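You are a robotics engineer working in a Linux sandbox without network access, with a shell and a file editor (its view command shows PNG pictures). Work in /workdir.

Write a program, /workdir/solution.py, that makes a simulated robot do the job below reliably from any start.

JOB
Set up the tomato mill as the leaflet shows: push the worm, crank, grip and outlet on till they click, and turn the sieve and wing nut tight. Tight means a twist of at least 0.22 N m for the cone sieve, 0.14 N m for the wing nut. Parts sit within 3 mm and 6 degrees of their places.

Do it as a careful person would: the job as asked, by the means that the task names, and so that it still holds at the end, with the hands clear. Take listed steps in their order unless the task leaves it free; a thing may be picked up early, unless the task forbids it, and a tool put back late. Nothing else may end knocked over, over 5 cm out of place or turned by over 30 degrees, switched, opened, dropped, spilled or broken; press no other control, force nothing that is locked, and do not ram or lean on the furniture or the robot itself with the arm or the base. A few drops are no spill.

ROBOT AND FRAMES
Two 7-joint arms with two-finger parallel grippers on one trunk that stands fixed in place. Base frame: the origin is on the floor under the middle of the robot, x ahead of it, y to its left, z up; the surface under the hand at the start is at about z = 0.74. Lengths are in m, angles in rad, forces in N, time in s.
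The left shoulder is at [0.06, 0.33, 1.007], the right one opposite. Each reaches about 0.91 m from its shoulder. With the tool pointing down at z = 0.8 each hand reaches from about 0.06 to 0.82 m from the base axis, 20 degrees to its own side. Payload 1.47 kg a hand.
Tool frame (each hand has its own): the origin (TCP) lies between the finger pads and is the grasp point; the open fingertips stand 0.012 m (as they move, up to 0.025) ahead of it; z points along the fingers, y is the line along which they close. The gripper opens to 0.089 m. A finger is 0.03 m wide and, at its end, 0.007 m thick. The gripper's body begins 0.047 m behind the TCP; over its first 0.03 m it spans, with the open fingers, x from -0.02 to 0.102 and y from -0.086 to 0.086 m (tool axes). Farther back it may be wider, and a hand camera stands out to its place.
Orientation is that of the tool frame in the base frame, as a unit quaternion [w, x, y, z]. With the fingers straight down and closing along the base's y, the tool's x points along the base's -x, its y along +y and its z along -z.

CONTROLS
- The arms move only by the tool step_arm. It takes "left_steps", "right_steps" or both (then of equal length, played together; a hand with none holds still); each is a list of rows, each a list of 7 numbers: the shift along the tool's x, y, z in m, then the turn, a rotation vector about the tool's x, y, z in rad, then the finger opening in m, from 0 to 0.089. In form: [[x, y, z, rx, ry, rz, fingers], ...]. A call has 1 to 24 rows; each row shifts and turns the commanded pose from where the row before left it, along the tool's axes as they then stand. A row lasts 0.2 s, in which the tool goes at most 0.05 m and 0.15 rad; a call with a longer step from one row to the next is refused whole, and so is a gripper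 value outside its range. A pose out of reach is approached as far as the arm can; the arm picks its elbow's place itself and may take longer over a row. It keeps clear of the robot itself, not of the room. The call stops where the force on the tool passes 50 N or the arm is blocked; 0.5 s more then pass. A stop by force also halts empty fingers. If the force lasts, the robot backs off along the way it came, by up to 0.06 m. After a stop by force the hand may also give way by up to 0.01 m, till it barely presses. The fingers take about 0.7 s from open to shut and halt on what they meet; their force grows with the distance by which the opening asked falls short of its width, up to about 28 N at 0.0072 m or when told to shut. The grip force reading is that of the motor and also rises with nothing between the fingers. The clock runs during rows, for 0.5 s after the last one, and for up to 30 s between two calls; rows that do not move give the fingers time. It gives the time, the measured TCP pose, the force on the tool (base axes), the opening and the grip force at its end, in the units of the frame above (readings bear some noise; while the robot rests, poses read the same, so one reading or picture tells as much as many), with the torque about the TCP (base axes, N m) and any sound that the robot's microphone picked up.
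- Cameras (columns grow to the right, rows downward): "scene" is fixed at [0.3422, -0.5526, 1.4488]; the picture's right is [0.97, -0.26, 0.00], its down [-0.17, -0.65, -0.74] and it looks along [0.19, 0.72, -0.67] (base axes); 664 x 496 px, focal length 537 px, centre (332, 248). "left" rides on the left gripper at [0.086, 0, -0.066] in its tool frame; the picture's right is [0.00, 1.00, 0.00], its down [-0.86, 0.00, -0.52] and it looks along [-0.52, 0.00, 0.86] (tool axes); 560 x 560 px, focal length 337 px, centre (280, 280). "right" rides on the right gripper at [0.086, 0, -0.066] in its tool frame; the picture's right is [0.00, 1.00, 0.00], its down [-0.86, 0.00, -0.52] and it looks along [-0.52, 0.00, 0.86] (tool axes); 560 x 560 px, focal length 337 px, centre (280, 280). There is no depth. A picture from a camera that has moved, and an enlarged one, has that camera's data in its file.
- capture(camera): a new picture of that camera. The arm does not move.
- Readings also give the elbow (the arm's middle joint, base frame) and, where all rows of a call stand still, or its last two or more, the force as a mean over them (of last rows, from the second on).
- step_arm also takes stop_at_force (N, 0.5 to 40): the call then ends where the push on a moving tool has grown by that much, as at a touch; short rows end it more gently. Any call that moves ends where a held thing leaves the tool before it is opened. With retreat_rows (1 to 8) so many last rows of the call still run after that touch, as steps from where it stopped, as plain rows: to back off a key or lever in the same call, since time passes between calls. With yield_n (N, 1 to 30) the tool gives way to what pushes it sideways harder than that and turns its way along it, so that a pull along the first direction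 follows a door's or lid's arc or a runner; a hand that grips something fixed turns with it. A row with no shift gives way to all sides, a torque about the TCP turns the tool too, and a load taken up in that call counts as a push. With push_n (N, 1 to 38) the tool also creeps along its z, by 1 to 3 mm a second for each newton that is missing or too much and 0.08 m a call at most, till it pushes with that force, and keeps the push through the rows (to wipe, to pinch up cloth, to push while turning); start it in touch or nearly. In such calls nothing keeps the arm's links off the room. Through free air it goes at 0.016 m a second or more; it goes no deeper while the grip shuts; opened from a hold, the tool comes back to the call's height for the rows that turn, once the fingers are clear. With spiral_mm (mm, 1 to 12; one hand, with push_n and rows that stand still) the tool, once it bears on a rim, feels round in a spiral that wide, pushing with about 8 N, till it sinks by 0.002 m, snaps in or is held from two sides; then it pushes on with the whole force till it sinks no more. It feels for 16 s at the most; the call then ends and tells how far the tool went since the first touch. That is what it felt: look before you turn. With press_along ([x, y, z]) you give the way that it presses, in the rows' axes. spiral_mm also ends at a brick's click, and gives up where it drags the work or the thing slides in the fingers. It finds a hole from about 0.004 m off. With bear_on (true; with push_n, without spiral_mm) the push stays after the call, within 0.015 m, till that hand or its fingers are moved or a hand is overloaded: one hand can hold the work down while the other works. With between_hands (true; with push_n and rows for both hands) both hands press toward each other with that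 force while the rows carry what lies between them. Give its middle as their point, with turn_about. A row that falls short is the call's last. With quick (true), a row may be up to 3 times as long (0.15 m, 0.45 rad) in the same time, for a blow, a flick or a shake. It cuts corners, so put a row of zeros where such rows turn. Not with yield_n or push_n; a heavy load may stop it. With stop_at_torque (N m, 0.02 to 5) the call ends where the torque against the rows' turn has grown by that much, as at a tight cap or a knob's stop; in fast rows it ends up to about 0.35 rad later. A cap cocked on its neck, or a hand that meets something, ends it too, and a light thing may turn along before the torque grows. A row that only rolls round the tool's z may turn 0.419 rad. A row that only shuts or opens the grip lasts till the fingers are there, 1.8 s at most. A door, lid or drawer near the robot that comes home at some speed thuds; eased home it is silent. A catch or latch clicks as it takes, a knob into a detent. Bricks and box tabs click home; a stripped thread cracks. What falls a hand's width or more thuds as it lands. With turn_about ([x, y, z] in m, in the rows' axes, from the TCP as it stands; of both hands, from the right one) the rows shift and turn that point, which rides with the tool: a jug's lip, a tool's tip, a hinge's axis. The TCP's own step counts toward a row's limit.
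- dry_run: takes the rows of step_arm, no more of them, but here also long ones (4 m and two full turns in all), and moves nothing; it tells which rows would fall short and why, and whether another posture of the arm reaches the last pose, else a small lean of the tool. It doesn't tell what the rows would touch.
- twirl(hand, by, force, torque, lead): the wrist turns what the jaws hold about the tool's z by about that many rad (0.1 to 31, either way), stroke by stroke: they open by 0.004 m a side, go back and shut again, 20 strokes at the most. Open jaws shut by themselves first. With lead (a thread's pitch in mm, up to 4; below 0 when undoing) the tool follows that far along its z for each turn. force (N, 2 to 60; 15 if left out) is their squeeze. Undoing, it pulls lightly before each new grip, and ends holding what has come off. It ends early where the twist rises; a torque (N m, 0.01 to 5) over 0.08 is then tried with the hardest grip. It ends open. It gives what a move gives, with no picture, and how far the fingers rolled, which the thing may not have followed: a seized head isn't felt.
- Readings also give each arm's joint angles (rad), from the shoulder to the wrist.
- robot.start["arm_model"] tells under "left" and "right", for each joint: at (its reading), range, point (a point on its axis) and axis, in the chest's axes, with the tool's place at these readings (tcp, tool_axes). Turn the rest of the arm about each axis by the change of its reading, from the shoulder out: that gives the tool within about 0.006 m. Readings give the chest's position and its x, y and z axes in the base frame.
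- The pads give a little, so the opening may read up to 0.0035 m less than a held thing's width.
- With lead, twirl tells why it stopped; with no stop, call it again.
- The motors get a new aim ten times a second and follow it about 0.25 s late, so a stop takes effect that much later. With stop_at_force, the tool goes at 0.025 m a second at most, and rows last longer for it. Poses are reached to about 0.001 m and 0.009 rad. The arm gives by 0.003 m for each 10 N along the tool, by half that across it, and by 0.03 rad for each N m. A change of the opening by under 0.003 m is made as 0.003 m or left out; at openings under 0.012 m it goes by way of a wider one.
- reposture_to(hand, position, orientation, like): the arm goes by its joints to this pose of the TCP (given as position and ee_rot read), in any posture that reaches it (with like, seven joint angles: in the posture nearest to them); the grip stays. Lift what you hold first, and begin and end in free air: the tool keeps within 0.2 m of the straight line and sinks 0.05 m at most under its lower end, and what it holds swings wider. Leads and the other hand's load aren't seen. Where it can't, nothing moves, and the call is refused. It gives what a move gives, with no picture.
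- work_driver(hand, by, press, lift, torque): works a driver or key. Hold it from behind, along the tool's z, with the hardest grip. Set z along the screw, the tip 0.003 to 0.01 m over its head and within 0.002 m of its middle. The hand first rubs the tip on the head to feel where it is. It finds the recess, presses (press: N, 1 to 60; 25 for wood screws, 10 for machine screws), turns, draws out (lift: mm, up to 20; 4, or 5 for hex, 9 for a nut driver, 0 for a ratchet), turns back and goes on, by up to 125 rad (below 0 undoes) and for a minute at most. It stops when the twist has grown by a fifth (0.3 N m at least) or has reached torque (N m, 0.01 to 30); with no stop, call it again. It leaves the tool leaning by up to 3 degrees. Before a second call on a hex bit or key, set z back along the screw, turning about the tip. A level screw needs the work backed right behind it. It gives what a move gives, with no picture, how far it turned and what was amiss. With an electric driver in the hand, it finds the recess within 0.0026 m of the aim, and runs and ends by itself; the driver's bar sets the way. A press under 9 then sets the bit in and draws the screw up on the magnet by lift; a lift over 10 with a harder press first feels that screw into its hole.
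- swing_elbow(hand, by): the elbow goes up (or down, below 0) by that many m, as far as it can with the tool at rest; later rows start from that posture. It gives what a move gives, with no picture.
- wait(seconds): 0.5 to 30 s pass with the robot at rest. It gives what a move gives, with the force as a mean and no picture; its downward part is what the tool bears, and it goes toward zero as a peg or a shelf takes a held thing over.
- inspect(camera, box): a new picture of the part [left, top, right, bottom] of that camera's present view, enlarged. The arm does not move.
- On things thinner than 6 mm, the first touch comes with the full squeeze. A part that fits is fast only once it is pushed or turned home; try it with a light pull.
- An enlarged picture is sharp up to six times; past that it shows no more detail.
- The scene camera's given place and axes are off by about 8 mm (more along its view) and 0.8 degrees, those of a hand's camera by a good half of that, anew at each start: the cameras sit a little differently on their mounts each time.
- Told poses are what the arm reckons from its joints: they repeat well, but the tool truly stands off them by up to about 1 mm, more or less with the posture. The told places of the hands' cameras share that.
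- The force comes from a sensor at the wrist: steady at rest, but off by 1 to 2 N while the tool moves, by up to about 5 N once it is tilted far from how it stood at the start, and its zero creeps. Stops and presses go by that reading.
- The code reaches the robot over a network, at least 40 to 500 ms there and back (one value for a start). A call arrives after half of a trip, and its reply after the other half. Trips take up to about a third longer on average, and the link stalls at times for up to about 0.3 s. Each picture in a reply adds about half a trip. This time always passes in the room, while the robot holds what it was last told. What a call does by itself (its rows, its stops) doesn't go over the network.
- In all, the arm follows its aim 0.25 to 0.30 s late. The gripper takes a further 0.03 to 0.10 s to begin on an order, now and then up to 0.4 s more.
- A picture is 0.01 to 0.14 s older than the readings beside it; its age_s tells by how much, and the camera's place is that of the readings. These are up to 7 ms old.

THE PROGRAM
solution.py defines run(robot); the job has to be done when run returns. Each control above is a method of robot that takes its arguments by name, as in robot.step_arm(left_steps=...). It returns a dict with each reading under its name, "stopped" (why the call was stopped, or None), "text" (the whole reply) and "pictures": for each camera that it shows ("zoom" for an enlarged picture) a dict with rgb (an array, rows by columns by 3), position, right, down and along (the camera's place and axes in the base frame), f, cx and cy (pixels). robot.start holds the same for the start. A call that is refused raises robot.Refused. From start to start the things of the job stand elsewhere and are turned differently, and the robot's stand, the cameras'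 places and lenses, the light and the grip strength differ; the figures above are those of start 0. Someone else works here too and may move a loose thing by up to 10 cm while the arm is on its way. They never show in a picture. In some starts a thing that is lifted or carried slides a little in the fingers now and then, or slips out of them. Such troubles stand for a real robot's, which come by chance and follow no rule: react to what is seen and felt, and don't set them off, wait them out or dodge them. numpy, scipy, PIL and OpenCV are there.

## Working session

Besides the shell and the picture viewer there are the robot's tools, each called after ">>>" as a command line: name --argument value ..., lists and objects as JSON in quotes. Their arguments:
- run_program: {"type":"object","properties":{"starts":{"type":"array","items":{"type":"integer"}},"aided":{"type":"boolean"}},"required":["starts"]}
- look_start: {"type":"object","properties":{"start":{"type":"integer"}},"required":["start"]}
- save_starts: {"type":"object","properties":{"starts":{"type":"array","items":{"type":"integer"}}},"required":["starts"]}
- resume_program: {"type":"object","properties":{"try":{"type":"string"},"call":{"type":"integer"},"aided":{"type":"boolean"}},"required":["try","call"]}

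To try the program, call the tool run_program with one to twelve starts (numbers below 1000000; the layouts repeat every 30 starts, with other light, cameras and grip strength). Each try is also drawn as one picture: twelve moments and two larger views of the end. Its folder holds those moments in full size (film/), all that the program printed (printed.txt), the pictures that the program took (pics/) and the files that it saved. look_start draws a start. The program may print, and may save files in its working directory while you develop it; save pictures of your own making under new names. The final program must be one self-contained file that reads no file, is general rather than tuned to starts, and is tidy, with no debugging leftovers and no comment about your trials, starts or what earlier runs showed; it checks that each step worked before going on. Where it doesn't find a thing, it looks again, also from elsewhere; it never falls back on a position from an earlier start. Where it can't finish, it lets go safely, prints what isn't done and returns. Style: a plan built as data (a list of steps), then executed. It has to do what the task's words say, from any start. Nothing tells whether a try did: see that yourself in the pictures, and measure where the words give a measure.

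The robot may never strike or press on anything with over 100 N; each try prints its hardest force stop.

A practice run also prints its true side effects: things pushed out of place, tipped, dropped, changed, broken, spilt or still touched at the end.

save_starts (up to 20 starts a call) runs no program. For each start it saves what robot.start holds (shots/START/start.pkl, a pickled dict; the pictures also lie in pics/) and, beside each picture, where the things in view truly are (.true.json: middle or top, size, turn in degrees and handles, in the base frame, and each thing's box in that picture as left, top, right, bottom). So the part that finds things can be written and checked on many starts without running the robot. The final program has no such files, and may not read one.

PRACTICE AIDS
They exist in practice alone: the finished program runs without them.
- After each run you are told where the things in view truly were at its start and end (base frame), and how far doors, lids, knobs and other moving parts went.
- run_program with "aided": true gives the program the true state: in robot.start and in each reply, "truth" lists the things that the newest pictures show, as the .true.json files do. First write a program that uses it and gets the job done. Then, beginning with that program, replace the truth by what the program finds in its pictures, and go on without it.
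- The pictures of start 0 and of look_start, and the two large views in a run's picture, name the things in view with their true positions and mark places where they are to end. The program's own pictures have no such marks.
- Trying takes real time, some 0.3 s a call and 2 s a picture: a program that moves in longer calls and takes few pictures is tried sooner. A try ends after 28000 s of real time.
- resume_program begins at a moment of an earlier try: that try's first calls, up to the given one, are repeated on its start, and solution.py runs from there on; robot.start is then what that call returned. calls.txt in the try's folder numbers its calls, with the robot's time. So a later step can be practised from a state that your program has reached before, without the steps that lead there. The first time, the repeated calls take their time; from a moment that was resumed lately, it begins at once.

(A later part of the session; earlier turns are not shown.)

```bash
cd /workdir && cat src/50_rig.py src/55_bench.py src/60_look.py src/46_grasps.py
```

```text
# ---------------------------------------------------------------- the robot

class Setback(Exception):
    """Something did not go as planned; the step may be tried again."""


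class Rig:
    """The robot's controls in terms of poses, with the newest readings."""

    def __init__(self, robot):
        self.robot, self.readings = robot, dict(robot.start)
        chest = pose(robot.start["chest position"], np.array(robot.start["chest axes"]).T)
        self.arms = {hand: Arm(hand, robot.start["arm_model"][hand], chest) for hand in HANDS}
        self.eyes = {hand: Eye(robot.start["pictures"][hand]) for hand in HANDS}
        self.asked = dict.fromkeys(HANDS, OPEN)
        self.trim = dict.fromkeys(HANDS, np.eye(4))
        self.idle = dict.fromkeys(HANDS, np.zeros(3))
        self.clicked = False    # whether the last sound of a push fit was one that took

    def call(self, control, **arguments):
        try:
            reply = getattr(self.robot, control)(**arguments)
        except self.robot.Refused as refusal:
            raise Setback(f"{control} was refused: {refusal}") from None
        self.readings.update(reply)
        for sound in re.findall("snap|click|pop", str(reply.get("heard"))):
            self.clicked = sound != "pop"
        return reply

    def joints(self, hand):
        return np.array(self.readings[hand + "_joint angles"])

    def gap(self, hand):
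        return round(float(np.clip(self.readings[hand + "_finger_gap"], 0, OPEN)), 4)

    def force(self, hand):
        return np.array(self.readings[hand + "_contact_force"])

    def torque(self, hand):
        return np.array(self.readings[hand + "_wrist_torque"])

    def told(self, hand):
        rotation = Rotation.from_quat(np.roll(self.readings[hand + "_ee_rot"], -1)).as_matrix()
        return pose(self.readings[hand + "_position"], rotation)

    def tool(self, hand):
        return self.trim[hand] @ self.told(hand)

    def rest(self):
        """Lets the arms come to rest in free air, and notes what their sensors read there."""
        self.call("wait", seconds=0.5)
        self.idle = {hand: self.force(hand) for hand in HANDS}

    def rows(self, hand, steps, **options):
        rows = [[*map(float, step), float(self.asked[hand])] for step in steps]
        return self.call("step_arm", **{hand + "_steps": rows}, **options)

    def glide(self, hand, *goals, pace=0.02, spin=0.1, **options):
        """Moves the tool straight through the goals, by pace (m) and spin (rad) a row at most."""
        poses = [self.tool(hand)]
        for goal in goals:
            poses += between(poses[-1], goal, pace, spin)
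        steps = [untwist(inverse(a) @ b) for a, b in zip(poses, poses[1:])]
        for first in range(0, len(steps), 24):
            reply = self.rows(hand, steps[first:first + 24], **options)
            if reply["stopped"]:
                break
        return reply

    def arrive(self, hand, goal, **options):
        """Glides to a goal in free air, and makes up for what the arm falls short."""
        for _ in range(3):
            distance, angle = apart(self.tool(hand), goal)
            if distance < 1.1 * MM and angle < 0.012 or self.glide(hand, goal, **options)["stopped"]:
                break

    def bearing(self, hand, direction, force):
        """The options with which rows bear along a direction with a force."""
        return dict(push_n=float(np.clip(force - self.idle[hand] @ direction, 1, 38)),
                    press_along=(direction @ self.tool(hand)[:3, :3]).tolist())

    def push(self, hand, direction, force, rows, **options):
        return self.rows(hand, [np.zeros(6)] * rows, **self.bearing(hand, direction, force), **options)

    def twisting(self, hand, T):
        """The torque on the tool about the z axis of a pose."""
        return (self.torque(hand) + np.cross(self.tool(hand)[:3, 3] - T[:3, 3], self.force(hand))) @ T[:3, 2]

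    def grip(self, hand, opening):
        self.asked[hand] = min(max(opening, 0.0), OPEN)
        return self.rows(hand, [np.zeros(6)])

    def give_way(self, hand):
        """Backs a hand away from whatever presses on it."""
        push = self.force(hand) - self.idle[hand]
        if np.linalg.norm(push) > 4:
            self.glide(hand, pose(unit(push) * 0.008) @ self.tool(hand), pace=0.004)

    def leg(self, hand, q, room, balls):
        """Goes straight by the joints to a posture in one move; gives None if that is too far for one.

        The tool sways on long legs, so they have to be short where the balls that ride with it pass near
        things. The tightest legs, and short ones that the robot refuses, are felt along row by row.
        """
        now = self.joints(hand)
        tools = self.arms[hand].tcp(np.linspace(now, q, 21))
        places = tools[:, :3, 3]
        bend = np.linalg.norm(places - np.linspace(places[0], places[-1], 21), axis=1).max()
        dip, span = places[[0, -1], 2].min() - places[:, 2].min(), np.abs(q - now).max()
        swayed = tools[2:-2, None] @ np.array([turn(axis * min(0.16 * span, 0.3)) for axis in (X, Y, -X, -Y)])
        clearance = room.around(swayed, np.vstack([balls, WRIST]) if span > 0.4 else balls).min()
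        if bend < 0.15 and dip < 0.035 and clearance > (0.014 if span > 0.4 else 0.006):
            quaternion = np.roll(Rotation.from_matrix(tools[-1, :3, :3]).as_quat(), 1)
            with contextlib.suppress(Setback):
                return self.call("reposture_to", hand=hand, position=(places[-1] - self.eyes[hand].offset).tolist(),
                                 orientation=quaternion.tolist(), like=q.tolist())
        return None if span > 0.4 else self.glide(hand, *tools[10::10], pace=0.005, spin=0.04, stop_at_force=8)

    def swing(self, hand, q, room, balls):
        """Goes straight by the joints to a posture, in as few legs as will do."""
        for _ in range(30):
            now = self.joints(hand)
            for share in 0.5 ** np.arange(6):
                reply = self.leg(hand, now + share * (q - now), room, balls)
                if reply:
                    break
            if reply["stopped"]:
                self.give_way(hand)
                raise Setback(f"the {hand} arm stopped on its way: {reply['stopped']}")
            if share == 1:
                return
        raise Setback(f"the {hand} arm does not come into the posture that it needs")

    def picture(self, hand, point=None, radius=None):
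        """The hand camera's whole view, or the part of it round a point; None if the point is out of view."""
        eye = self.eyes[hand]
        if point is None:
            picture = self.call("capture", camera=hand)["pictures"][hand]
        else:
            x, y, z = apply(inverse(self.tool(hand) @ eye.mount), point)
            middle = np.array([x, y]) / max(z, 0.01) * eye.f + eye.centre
            half = int(np.clip(radius / max(z, 0.01) * eye.f, eye.size / 12, eye.size / 2))
            if (np.abs(middle - eye.size / 2) > (eye.size + half) / 2).any():
                return None
            left, top = np.clip(middle - half, 0, eye.size - 2 * half).astype(int).tolist()
            reply = self.call("inspect", camera=hand, box=[left, top, left + 2 * half, top + 2 * half])
            picture = reply["pictures"]["zoom"]
        view = View(picture, eye, self.gap(hand))
        self.trim[hand] = view.tool @ inverse(self.told(hand))
        return view


# ---------------------------------------------------------------- the bench: what stands where

def other(hand):
    return HANDS[1 - HANDS.index(hand)]


def load_balls(part, T=np.eye(4)):
    """A part as small balls, in the frame in which T gives its pose."""
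    points = apply(T, part.shape.skin[::len(part.shape.skin) // 250 + 1])
    return np.c_[points, np.full(len(points), 0.002)]


def swept(poses, balls):
    """The balls as each of the poses carries them, in one list."""
    return np.c_[spread_out(poses, balls[:, :3]).reshape(-1, 3), np.tile(balls[:, 3], len(poses))]


def viewpoints(target, distance, azimuths, elevations):
    """Camera poses that look at the target from the given directions (degrees), rolled every way."""
    poses = []
    for azimuth, elevation in np.radians(list(itertools.product(azimuths, elevations))):
        out = np.array([np.cos(azimuth) * np.cos(elevation), np.sin(azimuth) * np.cos(elevation), np.sin(elevation)])
        level = aimed(target + distance * out, -out, (-np.sin(azimuth), np.cos(azimuth), 0))
        poses += [level @ turn(Z * roll) for roll in np.radians(degrees(0, 330, 30))]
    return np.array(poses)


class Bench:
    """Knows where the mill and its parts are, and moves the arms among them."""

    def __init__(self, rig):
        self.rig = rig
        self.mill = None
        self.floor = TABLE + 0.12   # the arms stay above this until the parts are found
        self.fixtures = []          # (shape, pose) of the mill, the leaflet and the worm's rest
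        self.poses = {}             # of the parts that no hand holds
        self.held = {}              # for a hand, its part and the part's pose in the tool's frame
        self.taken_from = {}        # for a part, its pose when it was last picked up
        self.mounted = []           # the parts that are on the mill or in their places
        self.rng = np.random.default_rng(1)
        self.homes = {}             # for a hand, the posture in which it waits

    def things(self, *but):
        return self.fixtures + [(part.shape, T) for part, T in self.poses.items() if part not in but]

    def loose(self, *but):
        return [part for part in self.poses if part not in self.mounted and part not in but]

    def carried(self, hand):
        """The hand with its load, as balls in the tool's frame."""
        balls = hand_balls(self.rig.gap(hand))
        return np.concatenate([balls, load_balls(*self.held[hand])]) if hand in self.held else balls

    def room(self, things, beside=None, posture=None):
        """The room with the given things in it, and with the arm named by beside, as it is or in a posture."""
        if beside is None:
            return Room(self.mill, self.floor, things)
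        arm, q = self.rig.arms[beside], self.rig.joints(beside) if posture is None else posture
        balls = np.concatenate([np.c_[arm.bulk(q)[0], arm.radii], swept(arm.tcp(q), self.carried(beside)[::2])])
        return Room(self.mill, self.floor, things, balls)

    def travel(self, hand, q, make_way=True):
        """Takes an arm to a posture. The other arm is parked first if it is in the way."""
        rig, arm = self.rig, self.rig.arms[hand]
        if np.abs(rig.joints(hand) - q).max() < 0.03:
            return
        if make_way and self.in_the_way(hand, np.linspace(rig.joints(hand), q, 8)[1:]):
            self.park(other(hand))
        room, balls = self.room(self.things(), other(hand)), self.carried(hand)
        path = route(arm, room, rig.joints(hand), q, balls, hand in self.held, self.rng)
        if path is None:
            raise Setback(f"the {hand} arm finds no free way")
        for posture in path:
            rig.swing(hand, posture, room, balls)
        rig.rest()

    def in_the_way(self, hand, q):
        """Whether the other arm is near this one in any of the postures."""
        arm, second = self.rig.arms[hand], self.rig.arms[other(hand)]
        bulk = np.concatenate([*arm.bulk(q), arm.tcp(q)[:, :3, 3]])
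        beside = np.concatenate([*second.bulk(self.rig.joints(other(hand))), [self.rig.tool(other(hand))[:3, 3]]])
        return cdist(bulk, beside).min() < 0.2

    def home(self, hand):
        """The posture in which an arm waits at its side and overlooks the counter."""
        if hand not in self.homes:
            y = self.mill[1, 3] + (0.34 if hand == "left" else -0.36)
            x = min(0.3, self.mill[0, 3] - 0.25)
            middle = apply(self.mill, (-0.08, 0.2 if hand == "left" else 0, -AXIS_HEIGHT))
            cameras = [aimed((x, y, z), middle - (x, y, z), X) @ turn(Z * roll)
                       for z in (1.17, 1.22) for roll in np.radians(degrees(0, 330, 30))]
            self.homes[hand] = self.handiest(hand, np.array(cameras) @ inverse(CAMERA), 0.0, self.room(self.fixtures))
        return self.homes[hand]

    def park(self, hand):
        if apart(self.rig.tool(hand), self.rig.arms[hand].tcp(self.home(hand))[0])[0] > 0.02:
            self.travel(hand, self.home(hand), make_way=False)

    def handiest(self, hand, tools, costs, room):
        """The posture for the handiest of the tool poses."""
        costs = costs + crowding(room.around(tools, self.carried(hand)) - 0.015, 0.025)
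        fitting = np.isfinite(costs)
        reach, q = follow(self.rig.arms[hand], room, tools[fitting, None], self.rig.joints(hand))
        if not np.isfinite(reach).any():
            raise Setback(f"the {hand} hand cannot get where it is needed")
        return q[np.argmin(costs[fitting] + reach)]

    def look_from(self, hand, cameras, costs=0.0):
        tools = cameras @ inverse(self.rig.eyes[hand].mount)
        self.travel(hand, self.handiest(hand, tools, costs, self.room(self.things())))


# ---------------------------------------------------------------- looking

SURE = 0.42     # the score from which a close picture counts as showing a part


class Lookout(Bench):
    """Finds the mill and the parts with the hand cameras."""

    def survey(self):
        """Measures the mill from close by, which also sets the cameras right, and finds all the parts."""
        rig, close = self.rig, []
        for hand, azimuths in (("right", (255, 185)), ("left", (105, 175))):
            for azimuth in azimuths:
                cameras = viewpoints(self.mill[:3, 3], 0.26, (azimuth - 10, azimuth + 10), (45, 55))
                rolled = cameras[:, :3, 0] @ rig.tool(hand)[:3, 1]
                self.look_from(hand, cameras, np.abs(rolled))
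                close += [rig.picture(hand), rig.picture(hand, self.mill[:3, 3], 0.075)]
        views = [self.overview(hand, -0.09, y) for hand, y in zip(HANDS, (0.27, -0.08))]
        self.mill = calibrate(list(rig.eyes.values()), close + views, self.mill, (4, 2, 1, 0.7))
        self.fixtures[0] = MILL, self.mill
        hunches = [self.spot(part, views + close[::4] * bool(part.shape.radius < 0.05), HANDS, usual=True) for part in PARTS]
        for part, hunch in zip(PARTS, hunches):
            if part not in self.poses:
                self.search(part, hunch)
        worm = self.poses[WORM]
        self.fixtures.append((WORM_REST, aimed((*apply(worm, 0.1055 * Z)[:2], TABLE), Z, worm[:3, 2])))
        self.floor = TABLE

    def find_mill(self):
        """Finds the mill and its leaflet. If the pictures don't show the mill, the hands turn for others."""
        rig = self.rig
        for _ in range(4):
            views = [rig.picture(hand) for hand in HANDS]
            fits = [settle(views, MILL, guess, (0.01, 0.01, 0.001, 1e-4, 1e-4, 0.01), (12, 8, 6, 4, 3, 2), play=0.005)
                    for view in views
                    for guess in sweep([Chart(view, ())], MILL, [shift(z=TABLE + AXIS_HEIGHT)],
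                                       ((0.35, -0.4), (0.9, 0.6)), count=2)]
            mill, support = max(fits, key=lambda entry: entry[1], default=(None, 0))
            if support > 0.32:
                break
            for hand in HANDS:
                rig.glide(hand, rig.tool(hand) @ turn(0.5 * Z * np.sign(rig.joints(hand)[6])))
        else:
            raise Setback("the mill is nowhere to be seen")
        self.mill = calibrate(list(rig.eyes.values()), views, mill, (14, 10, 7, 5, 3, 2, 1))
        self.fixtures = [(MILL, self.mill)]
        guesses = sweep([Chart(view, self.fixtures) for view in views], LEAFLET,
                        [shift(z=TABLE) @ turn(Z * yaw) for yaw in np.arange(-0.15, 0.16, 0.015)],
                        self.mill[:2, 3] + ((0.07, -0.1), (0.24, 0.25)), count=6)
        fits = [settle(views, LEAFLET, guess, (0.01, 0.01, 0.001, 1e-4, 0.01, 0.05), (10, 6, 4, 2), self.fixtures)
                for guess in guesses]
        self.fixtures += [(LEAFLET, T) for T, _ in sorted(fits, key=lambda entry: -entry[1])[:1]]

    def overview(self, hand, x, y):
        """A picture of the counter from high above a place, given in the mill's frame."""
        self.look_from(hand, viewpoints(apply(self.mill, (x, y, -AXIS_HEIGHT)), 0.42, (180,), (70, 80, 90)),
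                       np.repeat((0.4, 0.1, 0), 12))
        return self.rig.picture(hand)

    def close_look(self, hand, part, guess):
        """Fits a resting part in an enlarged picture; gives its score and pose."""
        view = self.rig.picture(hand, apply(guess, part.shape.middle), part.shape.radius + 0.015)
        if view is None:
            return 0.0, guess
        return examine([view], part, guess, self.things(part), (4, 2.5, 1.5, 1, 0.7))

    def spot(self, part, views, hands, usual):
        """Seeks the part in pictures, and notes it if one of the hands confirms it; gives its likeliest place."""
        found = candidates(views, part, self.things(part), self.mill[:2, 3] + WORKTOP, usual)
        for score, guess in found:
            for hand in sorted(hands, key=lambda hand: apart(self.rig.tool(hand), guess)[0]) * bool(score > 0.2):
                close_score, T = self.close_look(hand, part, guess)
                if close_score > SURE:
                    self.poses[part] = T
                    return T[:3, 3]
        return found[0][1][:3, 3] if found else None

    def search(self, part, near=None):
        """Looks for a part from several places, first near the given point."""
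        self.poses.pop(part, None)
        places = [(-0.15, -0.08), (-0.15, 0.25), (0.06, -0.1), (0.06, 0.2), (-0.2, 0.08), (0.0, 0.35)]
        if near is not None:
            x, y, _ = apply(inverse(self.mill), near)
            first = np.clip((x, y), (-0.2, -0.15), (0.04, 0.33))
            places = [first] + sorted(places, key=lambda place: np.linalg.norm(place - first))
        for x, y in places:
            hand = "left" if self.mill[1, 3] + y > 0.1 else "right"
            try:
                view = self.overview(hand, x, y)
            except Setback:
                continue
            for usual in (True, False):
                self.spot(part, [view], [hand], usual)
                if part in self.poses:
                    return
        raise Setback(f"the {part.name} is nowhere to be seen")

    def in_sight(self, hand, part, T):
        """The share of a part at T that a hand's camera has in plain view."""
        rig, eye = self.rig, self.rig.eyes[hand]
        camera = rig.tool(hand) @ eye.mount
        gripper = [(shape(rig.gap(hand)), rig.tool(hand)) for shape in (fingers, knuckles)]
        loads = [(load.shape, rig.tool(holder) @ inside) for holder, (load, inside) in self.held.items()]
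        cover = np.concatenate([shape.front(inverse(camera) @ at) for shape, at in gripper + loads + self.things(part)])
        dots = apply(inverse(camera) @ T, part.shape.dots)
        framed = np.abs(dots[:, :2]).max(1) * eye.f < dots[:, 2] * (eye.size / 2 - 10)
        balls = np.concatenate([np.c_[arm.bulk(rig.joints(name))[0], arm.radii][(arm.link < 6) | (name != hand)]
                                for name, arm in rig.arms.items()]
                               + [swept(rig.tool(other(hand))[None], hand_balls(rig.gap(other(hand))))])
        centres = apply(inverse(camera), balls[:, :3])
        along = np.clip(dots @ centres.T / (dots ** 2).sum(1, keepdims=True), 0, 1)
        behind_arm = (np.linalg.norm(along[..., None] * dots[:, None] - centres, axis=2) < balls[:, 3] + 0.012).any(1)
        return np.mean(framed & ~behind_arm & ~hidden(dots, cover))

    def glance(self, hand):
        """Checks the loose parts that a hand's camera sees, and seeks any that are gone; tells if one has moved."""
        shown = [part for part in self.loose() if self.in_sight(hand, part, self.poses[part]) > 0.7]
        view, moved, gone = self.rig.picture(hand) if shown else None, False, {}
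        for part in shown:
            was = self.poses[part]
            T, support = settle([view], part.shape, was, freedom(part, was), (3, 2), self.things(part), 150)
            if support > 0.45 and apart(T, was)[0] < 0.007:
                continue
            score, T = self.close_look(hand, part, was)
            if score < SURE - 0.1:
                gone[part] = self.poses.pop(part)[:3, 3]
            elif apart(T, was)[0] > 0.012:
                self.poses[part], moved = T, True
        for part, place in gone.items():
            self.search(part, place)
        return moved or bool(gone)


# ---------------------------------------------------------------- grasps

@dataclass(eq=False)
class Grasp:
    tool: np.ndarray    # the tool's pose in the part's frame
    width: float        # what the fingers read when they hold it
    opening: float      # how wide they are when they come and go
    cost: float = 0.0


def pinches(width, low, high, tilts, floor=-1000, past=None, frame=np.eye(4), spare=16, cost=0.0):
    """Grasps that close along a frame's y on its z axis between low and high (mm).

    The tool leans from that axis by each of the tilts (degrees), with its camera on either side. The
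    fingers stay above floor, and reach no farther than past beyond the axis.
    """
    tip = fingertip(width * MM) / MM
    pad = np.array([(x, 0, tip - z) for x in np.linspace(-14, 14, 15) for z in np.linspace(1.5, 22.5, 15)])
    corners = np.array([(x, 0, tip - z) for x in (-12, 12) for z in (4, 36)])
    grasps = []
    for tilt in np.radians(tilts):
        T = turn(Y * (np.pi + tilt))
        spots = apply(T, pad)
        rise = max((low + high) / 2 - spots[:, 2].mean(), floor + 4 - apply(T, corners)[:, 2].min())
        touching = spots[(spots[:, 2] + rise > low) & (spots[:, 2] + rise < high)]
        aside = -touching[:, 0].mean()
        if past is not None:
            aside = max(aside, 4 - past - apply(T, corners)[:, 0].min())
        T = frame @ shift(aside * MM, 0, rise * MM) @ T
        grasps += [Grasp(T @ turn(Z * roll), width * MM, (width + spare) * MM, cost) for roll in (0, np.pi)]
    return grasps


def presses(top, gap, tilts):
    """Poses in which the corners of the fingers, gap apart, touch a part's end at the height top (mm)."""
    grasps = []
    for tilt in np.radians(tilts):
        T = turn(Y * (np.pi + tilt))
        corner = apply(T, (-0.012, 0, fingertip(gap * MM) - 0.00455))
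        T = pose(Z * (top + 4) * MM - corner) @ T
        grasps += [Grasp(T @ turn(Z * roll), gap * MM, gap * MM, 0.2 * tilt) for roll in (0, np.pi)]
    return grasps


def rim(x, y, outward):
    """The frame for pinching a wall that stands at (x, y) in mm."""
    return aimed((x * MM, y * MM, 0), Z, np.cross(outward, Z))


def degrees(first, last, step=15):
    return np.arange(first, last + 1, step)


GRASPS = {
    WORM: pinches(40, 97, 127, [90], past=12),
    BUSH: pinches(28, 0, 10, degrees(0, 50, 10), floor=1.8),
    CRANK: [grasp for side in (Y, -Y) for camera, cost in ((1, 0.0), (0, 1.5))     # the camera should see the hub
            for grasp in pinches(8, 35, 60, degrees(45, 135), past=10, frame=aimed(0.012 * Z, X, side),
                                 cost=cost)[camera::2]] + pinches(25, 0, 20, degrees(-90, 30), floor=2),
    NUT: pinches(20, 0, 14, degrees(-50, 50, 10), floor=3),
    GRIP: pinches(25, 31, 51, (0, 15)) + pinches(25, 31, 51, (20, 30, 45, 60, 70, 75, 82, 90), past=10.3),
    SIEVE: pinches(43, 30, 55, (50, 60, 75, 90, 105), floor=30),
    OUTLET: pinches(42, 20, 38, degrees(0, 135)),
    HOPPER: pinches(6.5, 58, 76, degrees(-30, 30), floor=59, frame=rim(0, 59, Y)),
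    PUSHER: pinches(28, 91, 107, degrees(0, 90)) + pinches(28, 91, 107, degrees(45, 90), past=11.5, cost=0.1),
    DISH: [grasp for frame in (rim(40, 19, X), rim(40, -19, X), rim(0, 55, Y))
           for grasp in pinches(4, 14, 36, degrees(-45, 45), floor=10, frame=frame)],
    CUP: pinches(56, 30, 46, degrees(0, 75)) + pinches(10, 28, 46, (-20, 0, 20), frame=rim(0, 23, Y), cost=0.7),
}
# For parts that are on the mill: grasps to lead them on, poses to press them home, grasps to turn them.
LEADING = {**GRASPS, WORM: pinches(38.5, 155, 185, [90], past=12),
           CRANK: pinches(25, 0, 20, (*degrees(-90, -30), 30), floor=2)}
PRESSING = {WORM: presses(233, 0, (35, 50, 65)), CRANK: presses(20, 11, (35, 45, 55, 70)),
            GRIP: presses(57, 0, (75, 85)), OUTLET: presses(38, 31, (50, 65, 80))}
TURNING = {NUT: pinches(20, 6, 24, degrees(45, 60, 5), floor=2, spare=36),
           SIEVE: pinches(59.4, 0, 12, (60, 75, 90), floor=0, past=14, spare=12)}


def spins(part, count=24):
    """The moves about its own axis that leave a part as it was."""
    count = part.sides or count
    return np.array([turn(Z * 2 * np.pi * k / count) for k in range(count)])
```

```bash
cd /workdir && cat src/25_parts.py off.py devtail.py x0.py full.py mk.sh ov lg e3.py; cat src/30_fit.py
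```

```text
# ---------------------------------------------------------------- the mill and its parts
# The mill's frame lies where the axes of barrel and throat cross: y along the barrel to its mouth, z up.
# A part's frame has z along its axis; each part goes to its seat against its own z. Sizes are in mm.

AXIS_HEIGHT = 0.130
MILL = Shape(
    lathe([(6.4, -46), (14, -46), (14, -38), (26, -38), (26, -33), (28, -33), (28, -26), (26, -26), (26, 37.2),
           (28, 37.2), (28, 43), (26, 43), (26, 56), (21.2, 56), (21.2, -32), (6.4, -32), (6.4, -46)],
          aimed((0, 0, 0), Y, Z)),
    lathe([(17.6, 18), (22.5, 10), (22.5, 55), (19, 55), (17.6, 53), (17.6, 18)]),
    lathe([(0, -122.6), (26, -122.6), (14, -110), (12, -42), (16, -26), (0, -26)], shift(y=0.006)),
    prism(rounded(42.6, 39, 1.5, 3), -130, -122.6, shift(y=0.006)))
LEAFLET = Shape(prism([(0, -210), (2, -210), (2, 210), (0, 210)], 0, 297, shift(z=0.006) @ turn(Y * np.pi / 6)))
WORM_REST = Shape(prism(rounded(50, 24, 1, 2), 0, 4),
                  *[prism([(8, 4), (24, 4), (24, 16), (20, 21.5)], low, low + 14, aimed((0, 0, 0), side * X, side * Y))
                    for side in (1, -1) for low in (-41, 27)])


def worm_shape():
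    z = np.linspace(61.8, 232.5, 150)[:, None]
    round_it = np.arange(16) * 2 * np.pi / 16
    angle = round_it + 2 * np.pi * (z - 62) / 20
    crest, core = np.interp(z, (147.5, 233), (20.55, 10.9)), np.interp(z, (147.5, 233), (12.3, 6.5))
    radius = core + (crest - core) * (0.5 + 0.5 * np.cos(round_it)) ** 1.9
    rings = np.stack([radius * np.cos(angle), radius * np.sin(angle), z + 0 * angle], -1) * MM
    return Shape(lathe([(0, 0), (3.1, 0), (3.9, 0.8), (3.9, 15.4), (5.2, 15.4), (6, 16.2), (6, 62), (0, 62)], sides=24),
                 smooth=[np.concatenate([rings[:1] * Z, rings, rings[-1:] * Z])])


def crank_shape():
    return Shape(lathe([(6.3, 0), (12.5, 0), (12.5, 20), (6.3, 20), (6.3, 0)]),
                 prism([(10, -7), (80, -7), (80, 7), (10, 7)], 8.2, 15.8),
                 lathe([(0, 4.5), (12.5, 4.5), (12.5, 19.5), (4, 19.5), (4, 49.2), (3.2, 50), (0, 50)], shift(0.09)))


def nut_shape():
    wing = [(9.8, 3.6), (21, 10.9), (21, 22.9), (19, 24.7), (14.3, 24.7), (12.2, 22.9), (9.15, 13.8)]
    return Shape(lathe([(4.3, 0), (10, 0), (10, 13.8), (4.3, 13.8), (4.3, 0)]),
                 *[prism(wing, -2, 2, aimed((0, 0, 0), -side * Y, side * X)) for side in (1, -1)])


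def dish_shape():
    levels = ((5.4, 0, 16), (1.8, 1.5, 16), (0, 5.6, 16), (0, 34.6, 16), (1.4, 36, 14.6), (2.7, 36, 13.3),
              (4.1, 34.6, 11.9), (4.6, 4, 11.4))
    rings = [np.c_[rounded(42.8 - inset, 57.9 - inset, corner), np.full(20, z)] for inset, z, corner in levels]
    return Shape(smooth=[MM * np.array([rings[0] * Z, *rings, rings[-1] * Z])])


def pusher_shape():
    return Shape(smooth=[lathe([(0, 0), (11, 0), (13.2, 2.2), (13.2, 27), (17.6, 27), (19, 28.4), (19, 33.8), (17.6, 35.2),
                                (11, 35.2), (9, 68.2), (14, 90.5), (14, 106.9), (12.1, 110.1), (7.3, 112.3), (0, 113)])])


def turned_shape(*profile):
    return Shape(lathe(profile + profile[:1] * (profile[0][0] > 0)))


def dome(radius, top):
    """The rounded end of a wooden part."""
    return (radius, top - 6), (radius - 0.8, top - 3), (radius - 3, top - 0.8), (radius - 6, top), (0, top)


def seat(y, z, along, across=-Z):
    return aimed((0, y * MM, z * MM), along, across)


@dataclass(eq=False)
class Part:
    name: str
    shape: Shape
    colour: tuple       # red against green and green against blue, beside the counter's
    seat: np.ndarray    # its pose on the mill
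    travel: float       # how far it slides to its seat
    sides: int          # how often it looks the same in a turn about its axis; 0 if it is round
    ups: tuple          # the directions that can point up where it rests, the usual one first
    proud: float = 0.0  # how far it stands off its seat until it is made fast
    turns: float = 0.0  # the length of its thread
    twist: float = 0.0  # the torque at which it counts as tight


STEEL, WHITE, RED, WOOD = (-0.01, -0.01), (0.015, 0.04), (0.77, 0.08), (0.14, 0.21)
BRASS, GREEN = (0.105, 0.3), (-0.115, 0.12)
WORM = Part("worm", worm_shape(), WHITE, seat(-91.3, 0, Y), 0.1473, 0, (-X,), proud=0.0012)
BUSH = Part("bush", turned_shape((7.4, 0), (14, 0), (14, 10), (7.4, 10), (6.4, 9), (6.4, 1)),
            BRASS, seat(-46, 0, -Y), 0.0453, 0, (Z, X))
CRANK = Part("crank", crank_shape(), STEEL, seat(-56.3, 0, -Y), 0.035, 1, (Y, -Y, Z - 0.05 * X), proud=0.0012)
NUT = Part("wing nut", nut_shape(), STEEL, seat(-76.6, 0, -Y), 0.0147, 2, (Z, Y), proud=0.0038, turns=3, twist=0.14)
GRIP = Part("grip", turned_shape((0, 30), (4.3, 30), (4.3, 0), (10, 0), (12.5, 31), *dome(12.5, 57)),
            WOOD, seat(-76.4, -90, -Y), 0.030, 0, (Z, X + 0.08 * Z, -Z), proud=0.0012)
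SIEVE = Part("sieve", turned_shape((26.4, 0), (29.7, 0), (29.7, 12), (24, 12), (24, 16), (14.8, 98), (14.5, 109),
                                   (11.8, 109), (21.2, 16), (21.2, 9), (26.4, 9)),
             STEEL, seat(47.6, 0, Y), 0.093, 0, (Z, X - 0.157 * Z), proud=0.003, turns=0.5, twist=0.22)
OUTLET = Part("outlet", turned_shape((15.3, 0), (18.5, 0), (18.5, 21.5), (21, 38), (17.5, 38), (15.3, 21.5)),
              RED, seat(146.5, 0, Y), 0.010, 0, (Z, X + 0.066 * Z, -Z), proud=0.0012)
HOPPER = Part("hopper", turned_shape((14.4, 0), (17.2, 0), (17.2, 14), (20.5, 14), (61.3, 55.5), (61.3, 76),
                                     (58.3, 76), (58.3, 58), (22, 22), (14.4, 22)),
              RED, seat(0, 37.4, Z, X), 0.0176, 0, (Z, X + 0.795 * Z, -Z))
PUSHER = Part("pusher", pusher_shape(), WOOD, seat(0, 31.5, Z, X), 0.082, 0, (Z, X - 0.07 * Z))
DISH = Part("dish", dish_shape(), WHITE, seat(102.7, -130, Z, Y), 0.0, 2, (Z,))
CUP = Part("cup", turned_shape((0, 0), (25, 0), (28.1, 45.2), (27, 46), (25.1, 46), (22.5, 4), (0, 4)),
           GREEN, seat(187.7, -130, Z, X), 0.0, 0, (Z, X + 0.077 * Z, -Z))
PARTS = (HOPPER, OUTLET, CUP, PUSHER, GRIP, BUSH, SIEVE, DISH, WORM, CRANK, NUT)


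def resting(part, up, height=None):
    """The part's pose where it rests with its middle over the origin; its z axis leans toward x."""
    T = inverse(aimed((0, 0, 0), up, X if abs(unit(up)[2]) > 0.9 else Z))
    middle = apply(T, part.shape.middle)
    lift = -apply(T, part.shape.corners)[:, 2].min() if height is None else height - middle[2]
    return shift(-middle[0], -middle[1], TABLE + lift) @ T


def rests_of(part, usual):
    """The poses in which to look for a part: as it is laid out, or any way that it can come to lie."""
    lying = [resting(part, up) for up in part.ups[:1 if usual else None]]
    if part is WORM:
        lying = [resting(part, -X, 0.026 if usual else 0.022)]
    rests = []
    for T in lying:
        upright = abs(T[2, 2]) > 0.99
        sides = part.sides if upright else 1
        count = int(2 * np.pi * np.clip(part.shape.radius, 0.03, 0.06) / (0.007 * sides)) if sides else 1
        rests += [turn(Z * 2 * np.pi * k / (count * max(sides, 1))) @ T for k in range(count)]
    return rests


import os; os.environ['OMP_NUM_THREADS']='1'
from dev import *
load(globals(),'[0-8]')
exec(open('/workdir/devtail.py').read()); exec(open('/workdir/x0.py').read())
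from mont import marr
def state(run,n):
    so=sys.stdout; cwd=os.getcwd(); os.chdir('/tmp'); b=begin(None,glob.glob(f'/workdir/runs/{run}*/state_{n}.pkl')[0]); sys.stdout=so; os.chdir(cwd); return b
def pic(f):
    d=json.load(open(f[:-4]+'.json')); d['rgb']=np.array(Image.open(f).convert('RGB')); return d
def mkeye(d):
    e=Eye.__new__(Eye); e.__dict__.update(d); return e
def runviews(r,only=None):
    d=sorted(glob.glob(f'/workdir/runs/{r}*'))[-1]; fs=[f for f in sorted(glob.glob(d+'/pics/*.png'),key=lambda f:int(os.path.basename(f).split('_')[0])) if '/000_' not in f]
    M=pickle.load(open(d+'/meta.pkl','rb')); fs=fs[-len(M):]
    return {m['n']:View(pic(f),mkeye(m['eye']),m['gap']) for m,f in zip(M,fs) if m and (only is None or m['n'] in only)}
# ======== development harness
import sys,pickle,time,traceback,types
from PIL import Image
NC=[0]; T00=time.time()
def P(*a): print(f'[{NC[0]:3d}]',*a)
_call=Rig.call
def _logged(self,control,**kw):
    t=time.time()
    try: r=_call(self,control,**kw)
    except Setback as e: P('REFUSED',e); raise
    NC[0]+=1
    if VERB and control not in('capture','inspect'):
        h=kw.get('hand') or next((h for h in HANDS if h+'_steps' in kw),None) or getattr(self,'_h','left'); self._h=h
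        o={k:v for k,v in kw.items() if k not in('hand','position','orientation','like','left_steps','right_steps')}
        extra=''
        if 'like' in kw: extra='dq %.2f'%np.abs(self.joints(h)-kw['like']).max()+f' like={np.array(kw["like"])} q={self.joints(h)}'
        snd=[l for l in r['text'].split('\n') if not l.startswith(('t:','left_','right_','chest','truth'))]
        print(f'    {NC[0]} t={r["t"]} {control} {h[0]} {o or ""} p={(self.tool(h)[:3,3]-ORG)*1000} F={self.force(h)} M={self.torque(h)} g={self.gap(h)*1000:.1f}/{r[h+"_gripper_force"]} {extra} {"STOP" if r["stopped"] else ""} {" | ".join(snd)[:700]}')
    return r
Rig.call=_logged
_pic=Rig.picture; META=[]
def _pic2(self,hand,*a,**k):
    v=_pic(self,hand,*a,**k)
    if v is not None:
        META.append(dict(n=NC[0],hand=hand,eye=dict(v.eye.__dict__),gap=v.gap,told=v.told,f=v.f,centre=v.centre)); pickle.dump(META,open('meta.pkl','wb')); self.last=v
    return v
Rig.picture=_pic2
VERB=True; ORG=np.zeros(3)
def draw(v,shape,T,im=None,things=(),n=400):
    im=v.rgb.copy() if im is None else im
    s=Sight(v,shape,lambda x:inverse(v.camera)@T,v.cover(things),n); _,px,n,c=s.trace(0); su=s.support(0)
    for p,k in zip(px,su): cv2.circle(im,tuple(np.round(p*16).astype(int).tolist()),10,(0,255,0) if k>0.4 else (0,80,255),-1,cv2.LINE_AA,4)
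    return im
def saveim(im,name): Image.fromarray(im).save(f'{NC[0]:03d}_{name}.jpg',quality=88)
BYNAME={p.name:p for p in PARTS}
def snapshot(b,tag):
    shapes={id(v):k for k,v in globals().items() if isinstance(v,Shape)}
    r=b.rig
    pickle.dump(dict(n=NC[0],start=START[0],eyes={h:e.__dict__ for h,e in r.eyes.items()},asked=r.asked,trim=r.trim,readings={k:v for k,v in r.readings.items() if k!='pictures'},mill=b.mill,fixtures=[(shapes[id(s)],T) for s,T in b.fixtures],poses={p.name:T for p,T in b.poses.items()},held={h:(v[0].name,)+tuple(v[1:]) for h,v in b.held.items()},mounted=[p.name for p in getattr(b,'mounted',[])],homes=b.homes,taken={p.name:T for p,T in b.taken_from.items()},clicked=r.clicked),open(f'state_{NC[0]}.pkl','wb')); P('SNAPSHOT',tag,f'real {time.time()-T00:.0f}s cpu {time.process_time():.0f}s')
START=[None]
def begin(robot,state=None,cls=None):
    sys.stdout=open('log.txt','w',buffering=1); np.set_printoptions(precision=2,suppress=True,linewidth=220)
    cls=cls or globals().get('Fitter',Lookout)
    if state is None:
        START[0]={k:v for k,v in robot.start.items()}; return cls(Rig(robot))
    S=pickle.load(open(state,'rb')); START[0]=S['start']; NC[0]=S['n']
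    rig=Rig(types.SimpleNamespace(start=S['start'])); rig.robot=robot; [rig.eyes[h].__dict__.update(S['eyes'][h]) for h in HANDS]; rig.asked,rig.trim=S['asked'],S['trim']; rig.readings=S['readings']
    b=cls(rig); b.mill=S['mill']; b.fixtures=[(globals()[k],T) for k,T in S['fixtures']]; b.poses={BYNAME[k]:T for k,T in S['poses'].items()}; b.held={h:(BYNAME[v[0]],)+v[1:] for h,v in S['held'].items()}; b.mounted=[BYNAME[k] for k in S['mounted']]
    ORG[:]=b.mill[:3,3]; b.floor=TABLE; b.homes=S.get('homes',{}); b.taken_from={BYNAME[k]:T for k,T in S.get('taken',{}).items()}; rig.clicked=S.get('clicked',False)
    return b
def rel(b,T,ref=np.eye(4)):
    R=b.mill@ref; return np.r_[(b.mill[:3,:3].T@(T[:3,3]-R[:3,3]))*1000,np.degrees(Rotation.from_matrix(T[:3,:3]@R[:3,:3].T).as_rotvec())]
_cl=Lookout.close_look
def _cl2(self,hand,part,guess):
    s,T=_cl(self,hand,part,guess); r=self.rig
    P('close_look',hand,part.name,round(float(s),2),(apply(T,part.shape.middle))*1000,'moved',np.array(apart(T,guess))*(1000,57.3))
    if 'zoom' in r.readings['pictures']: saveim(draw(View(r.readings['pictures']['zoom'],r.eyes[hand],r.gap(hand)),part.shape,T,things=self.things(part)),'look_'+part.name.replace(' ',''))
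    return s,T
Lookout.close_look=_cl2
def truth(b,name):
    for t in (b.rig.readings.get('truth') or {}).get('things',[]) if isinstance(b.rig.readings.get('truth'),dict) else b.rig.readings.get('truth') or []:
        if t['name'].endswith(name): P('TRUTH',t['name'],(np.array(t['centre'])-ORG)*1000,'yaw',t['yaw'],'tilt',t['tilt'],{k:v for k,v in t.items() if k not in('name','centre','size','yaw','tilt','foot_top_z','box')})
def shot(b,hand,name,point=None,radius=None):
    v=b.rig.picture(hand,point,radius)
    if v is not None: saveim(v.rgb,name)
    return v
def scene(b,name,p=(0,0,0),r=0.12):
    c=START[0]['pictures']['scene']; d=apply(b.mill,p)-c['position']; z=d@c['along']; u,v=c['cx']+c['f']*(d@c['right'])/z,c['cy']+c['f']*(d@c['down'])/z; h=r*c['f']/z
    saveim(b.rig.call('inspect',camera='scene',box=[int(u-h),int(v-h*.75),int(u+h),int(v+h*.75)])['pictures']['zoom']['rgb'],name); META.append(None)
_ll=Carrier.look_at_load
def _ll2(self,hand,*a,**k):
    part,T0=self.held[hand]; s=_ll(self,hand,*a,**k); v=self.rig.last
    if hand in self.held:
        T=self.held[hand][1]; P('load',part.name,s,'change in tool',untwist(T@inverse(T0))*np.repeat((1000,57.3),3),'middle',(apply(v.tool@T,part.shape.middle)-ORG)*1000)
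        saveim(draw(v,part.shape,v.tool@T),'load_'+part.name.replace(' ','')); truth(self,part.name)
    return s
Carrier.look_at_load=_ll2

def _desc(a):
    if isinstance(a,Part): return a.name
    if isinstance(a,Way): return 'Way(inf)' if not np.isfinite(a.cost) else 'Way(%.2f %s w%.0f tilt%.0f at %s z %s)'%(a.cost,a.hand,a.grasp.width*1000,np.degrees(angle_of(-a.grasp.tool[:3,2],Z)),np.round((a.place[:3,3]-ORG)*1000),a.tools[0][:3,2])
    if isinstance(a,(tuple,list)): return '('+' '.join(map(_desc,a))+')'
    if isinstance(a,(str,bool,np.bool_)) or a is None: return str(a)
    return '.'
def _trace(cls,name,enter=True):
    f=getattr(cls,name)
    def g(self,*a,**k):
        t=time.process_time()
        if enter: P('>',name,_desc(a)[:80])
        out=f(self,*a,**k)
        if not enter or out is not None: P('<',name,_desc(a)[:60],_desc(out),'cpu %.1f'%(time.process_time()-t))
        return out
    setattr(cls,name,g)
for _n in 'set_aside pick put_down line_up slide put_on lead_on true_up click tighten check search'.split(): _trace(Fitter,_n)
for _n in 'handling turning_way glance boxed_in'.split(): _trace(Fitter,_n,False)
_som=Fitter.see_on_mill
def _som2(self,part):
    try: _som(self,part)
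    finally:
        v=self.rig.last; T=self.poses.get(part,self.seat_of(part)); s=Sight(v,part.shape,lambda x:inverse(v.camera)@T,v.cover(self.things(part)),300).support(0); off=inverse(self.seat_of(part))@T
        P('on mill',part.name,'%.2f'%(s.sum()/(len(s)+10)),len(s),off[:3,3]*1000,'tilt %.1f roll %.1f'%(np.degrees(angle_of(off[:3,2],Z)),np.degrees(roll_of(off))),'middle',(apply(T,part.shape.middle)-ORG)*1000); truth(self,part.name)
        saveim(draw(v,part.shape,T,things=self.things(part)),'on_'+part.name.replace(' ',''))
Fitter.see_on_mill=_som2
_tw=Rig.twisting
def _tw2(self,h,T):
    t=_tw(self,h,T); P('twist %.3f'%t); return t
Rig.twisting=_tw2
def resume(robot,run,n,call=None):
    import glob
    b=begin(robot,glob.glob(f'/workdir/runs/{run}*/state_{n}.pkl')[0])
    if call: NC[0]=call
    b.rig.readings.update(robot.start)
    return b,b.rig
def tr(b,hand,name):
    b.rig.picture(hand); truth(b,name)
def mv(b,hand,d,n=1,still=0,**o):
    r=b.rig; P('mv',np.array(d)); return r.rows(hand,[np.r_[r.tool(hand)[:3,:3].T@np.array(d)*MM/n,0,0,0]]*n+[np.zeros(6)]*still,**o)
_ts=Fitter.take_stock
def _ts2(self,part):
    snapshot(self,'setback'); _ts(self,part)
Fitter.take_stock=_ts2
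def steps(b,first,last=99,tries=1):
    global TRIES; TRIES=tries
    if isinstance(first,Part): first=[s.part for s in PLAN].index(first)
    if isinstance(last,Part): last=[s.part for s in PLAN].index(last)
    for st in PLAN[first:last+1]:
        P('=====',st.words)
        try: ok=carry_out(b,st)
        except Exception: traceback.print_exc(file=sys.stdout); ok=False
        if b.mill is not None: ORG[:]=b.mill[:3,3]
        snapshot(b,(st.part.name if st.part else 'survey')+(' done' if ok else ' FAILED'))
        if not ok: break
def run(robot):
    b=begin(robot)
    steps(b,0,99,5)
    carry_out(b,LAST)
#!/bin/bash
cd /workdir; cat src/[0-8]*.py devtail.py $1 > solution.py; python -m py_compile solution.py
#!/bin/bash
# overview of runs: ./ov 047
p=${1:-$(ls /workdir/runs | tail -1 | cut -c1-3)}
for d in /workdir/runs/$p*; do echo "## $(basename $d)"; grep -vE "^ +[0-9]+ t=|^\[ *[0-9]+\] (>|<|load|TRUTH|close_look|on mill|twist|=====|mv|SNAPSHOT setback)|^ *[~^]+$" $d/log.txt | sed -e 's/SNAPSHOT //' -e 's/ done real \([0-9]*\)s cpu \([0-9]*\)s/ \1\/\2;/' | cut -c1-170 | sed -e ':a;/;$/{N;s/;\n/; /;ba}'; done
#!/bin/bash
d=$(ls -d /workdir/runs/${1:-*}* | tail -1); echo $d; sed -e 's/[a-z]* joints allow a turn about the tool.s z of: \[[^]]*\]//' -e "s/{'seconds': 0.5}//" -e "s/the force on the tool changed by as much as was asked/dF/" -e "s/; the commanded pose now lies on the row.s line, as far along as the tool got//" -e "s/  */ /g" -e "s/step_arm //" -e "s/, press_along: [^]]*]//" -e "s/, .press_along.: [^]]*]//" -e "s/'//g" $d/log.txt | grep -v "Way(inf) Way(inf)" | cut -c1-${2:-330}
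def rp(b,hand,q):
    r=b.rig; arm=r.arms[hand]; goal=arm.tcp(q)[0]; t=time.time(); q0=r.joints(hand)
    try:
        r.call('reposture_to',hand=hand,position=(goal[:3,3]-r.eyes[hand].offset).tolist(),orientation=np.roll(Rotation.from_matrix(goal[:3,:3]).as_quat(),1).tolist(),like=q.tolist()); ok=True
    except Setback: ok=False
    D.append((q0,q,ok,r.joints(hand),time.time()-t)); pickle.dump(D,open('data.pkl','wb')); return ok
D=[]
def run(robot):
    b,r=resume(robot,'054_start4',342); h='left'; arm=r.arms[h]; rng=np.random.default_rng(0)
    r.glide(h,shift(z=0.12)@r.tool(h)); r.call('swing_elbow',hand=h,by=0.08)
    room=b.room(b.things(),'right'); qc=r.joints(h); t0=time.time()
    while len(D)<400 and time.time()-t0<900:
        q0=r.joints(h); q=q0+rng.normal(0,0.1,7)+0.03*(qc-q0); qq=np.linspace(q0,q,5)[1:]
        if arm.clearance(qq,room).min()<0.005 or room.around(arm.tcp(qq),b.carried(h)).min()<0.039 or arm.slack(q)<0.15: continue
        rp(b,h,q)
# ---------------------------------------------------------------- fitting shapes to pictures

def tones(rgb, blur):
    """Brightness, red against green and green against blue, as logarithms."""
    light = np.log(cv2.GaussianBlur(np.float32(rgb[..., :3]), (0, 0), blur) + 25)
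    return light @ np.float32([[0.3, 1, 0], [0.5, -1, 1], [0.2, 0, -1]])


class Eye:
    """A hand's camera: its true seat on the hand, its arm's standing error, and its colour cast."""

    def __init__(self, picture):
        self.mount, self.offset = CAMERA, np.zeros(3)
        self.grey = np.median(tones(picture["rgb"], 2)[::8, ::8, 1:], (0, 1))
        self.f, self.centre, self.size = picture["f"], (picture["cx"], picture["cy"]), min(picture["rgb"].shape[:2])


class View:
    """A hand camera's picture, with the opening that its hand had."""

    def __init__(self, picture, eye, gap):
        self.rgb, self.eye, self.gap = picture["rgb"], eye, gap
        self.told = aimed(picture["position"], picture["along"], picture["right"]) @ inverse(CAMERA)
        self.f, self.centre = picture["f"], np.array([picture["cx"], picture["cy"]]) - 0.5
        self.size = np.array(self.rgb.shape[1::-1])
        self.slopes = {}

    @property
    def tool(self):
        return pose(self.eye.offset) @ self.told

    @property
    def camera(self):
        return self.tool @ self.eye.mount

    def cover(self, things=()):
        """The triangles, in the camera's frame, of the gripper and of things given as (shape, pose)."""
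        gripper = [(fingers(self.gap), self.tool), (knuckles(self.gap), self.tool)]
        return np.concatenate([shape.front(inverse(self.camera) @ T) for shape, T in gripper + list(things)])

    def project(self, points):
        return points[..., :2] / np.maximum(points[..., 2:], 0.005) * self.f + self.centre

    def shows(self, pixels, border=4):
        return ((pixels > border) & (pixels < self.size - 1 - border)).all(-1)

    def slope(self, blur):
        """Each pixel's edge as a vector across it, in units of a just noticeable edge."""
        if blur not in self.slopes:
            soft = tones(self.rgb, blur)
            across, down = (cv2.Scharr(soft, -1, *order, scale=blur / 32) for order in ((1, 0), (0, 1)))
            lead = np.argmax(across ** 2 + down ** 2, -1)[..., None]
            slope = np.concatenate([np.take_along_axis(part, lead, -1) for part in (across, down)], -1)
            level = np.exp(soft[..., :1])
            slope *= level / cv2.GaussianBlur(level, (0, 0), 4 * blur)[..., None]
            self.slopes[blur] = slope / max(0.009, 2.5 * np.percentile(np.hypot(*slope[::4, ::4].T), 35))
        return self.slopes[blur]

    def edges_across(self, pixels, normals, reach):
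        """Edges on the lines through the pixels along their normals: offsets and how clear each is."""
        step = max(0.7, reach / 14)
        offsets = np.arange(-int(reach / step) - 2, int(reach / step) + 3) * step
        slope, sideways = self.slope(2 ** int(np.clip(np.log2(step) + 0.5, 0, 3))), normals[:, ::-1] * [-1, 1]
        mean = 0
        for aside in (-2, 0, 2):
            spots = (pixels + aside * max(step, 1) * sideways)[:, None] + offsets[:, None] * normals[:, None]
            mean = mean + cv2.remap(slope, spots.astype(np.float32), None, cv2.INTER_CUBIC) / 3
        strength = np.abs((mean * normals[:, None]).sum(-1))
        square_on = (strength ** 2 / ((mean ** 2).sum(-1) + 1e-9))[:, 1:-1]
        before, here, after = strength[:, :-2], strength[:, 1:-1], strength[:, 2:]
        peak = (here > before) & (here >= after)
        found = offsets[1:-1] + peak * 0.5 * step * (after - before) / np.maximum(2 * here - before - after, 1e-9)
        clear = peak * square_on ** 4 * here ** 2 / (here ** 2 + 1)
        return found, clear, np.sqrt(here / (here.max(1, keepdims=True) + 1e-9))


@dataclass
class Sight:
    """One shape in one picture. place gives its pose in the camera's frame for the numbers being fitted."""
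    view: View
    shape: Shape
    place: object
    cover: np.ndarray
    count: int = 500

    def trace(self, x):
        """The edge points that the picture shows: points on the shape, pixels, normals, contour flags."""
        T = self.place(x)
        edge, part, normals, contour = self.shape.outline(inverse(T)[:3, 3], self.count)
        points = self.shape.on_edges(edge, part)
        seen = apply(T, points)
        pixels = self.view.project(seen)
        keep = np.flatnonzero(self.view.shows(pixels) & (seen[:, 2] > 0.02))
        keep = keep[~hidden(seen[keep], np.concatenate([self.shape.front(T), self.cover]))]
        self.marks = edge[keep], part[keep]
        return points[keep], pixels[keep], unit((normals[keep] @ T[:3, :3].T)[:, :2]), contour[keep]

    def scale(self, x):
        """Pixels to the metre at the shape."""
        return self.view.f / max(apply(self.place(x), self.shape.middle)[2], 0.05)

    def support(self, x, tolerance=0.5 * MM):
        """For each edge point that should show, how well the picture bears it out (0 to 1)."""
        _, pixels, normals, _ = self.trace(x)
        if not len(pixels):
            return np.zeros(0)
        width = max(1.0, tolerance * self.scale(x))
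        found, clear, _ = self.view.edges_across(pixels, normals, 2 * width)
        return (clear * np.exp(-0.5 * (found / width) ** 2)).max(1)


def fit(sights, spread, reaches, x=None):
    """Moves the numbers x, each expected within its spread, till the shapes' edges lie on those pictured.

    Gives the numbers and the share of the edges that the pictures bear out.
    """
    spread = np.asarray(spread, float)
    x = np.zeros(len(spread)) if x is None else np.array(x, float)
    for reach in reaches:
        terms = []
        for sight in sights:
            points, pixels, normals, contour = sight.trace(x)
            if len(points) < 5:
                continue
            scale = sight.scale(x)
            moved = [sight.view.project(apply(sight.place(x + nudge), points)) for nudge in np.eye(len(x)) * 1e-6]
            J = ((np.array(moved) - pixels) * normals).sum(-1).T / 1e-6 * spread
            width = max(reach * MM * scale, 2.0)
            found, clear, rank = sight.view.edges_across(pixels, normals, width)
            trust = np.where(contour, 1.0, 0.5) / (1 + (0.4 * MM * scale) ** 2)
            terms.append((J, found, clear * rank, width, trust))
        step = np.zeros(len(x))
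        for narrowing in np.geomspace(0.7, 0.25, 10):
            matrix, pull = np.eye(len(x)), -x / spread
            for J, found, clear, width, trust in terms:
                near = clear * np.exp(-0.5 * ((found - (J @ step)[:, None]) / (narrowing * width)) ** 2)
                total = near.sum(1)
                weight = trust / (total + 0.3)
                matrix += J.T @ (J * (weight * total)[:, None])
                pull += J.T @ (weight * (near * found).sum(1))
            step = np.linalg.solve(matrix, pull)
        x += step * spread
    support = np.concatenate([sight.support(x) for sight in sights])
    return x, support.sum() / (len(support) + 10)
```

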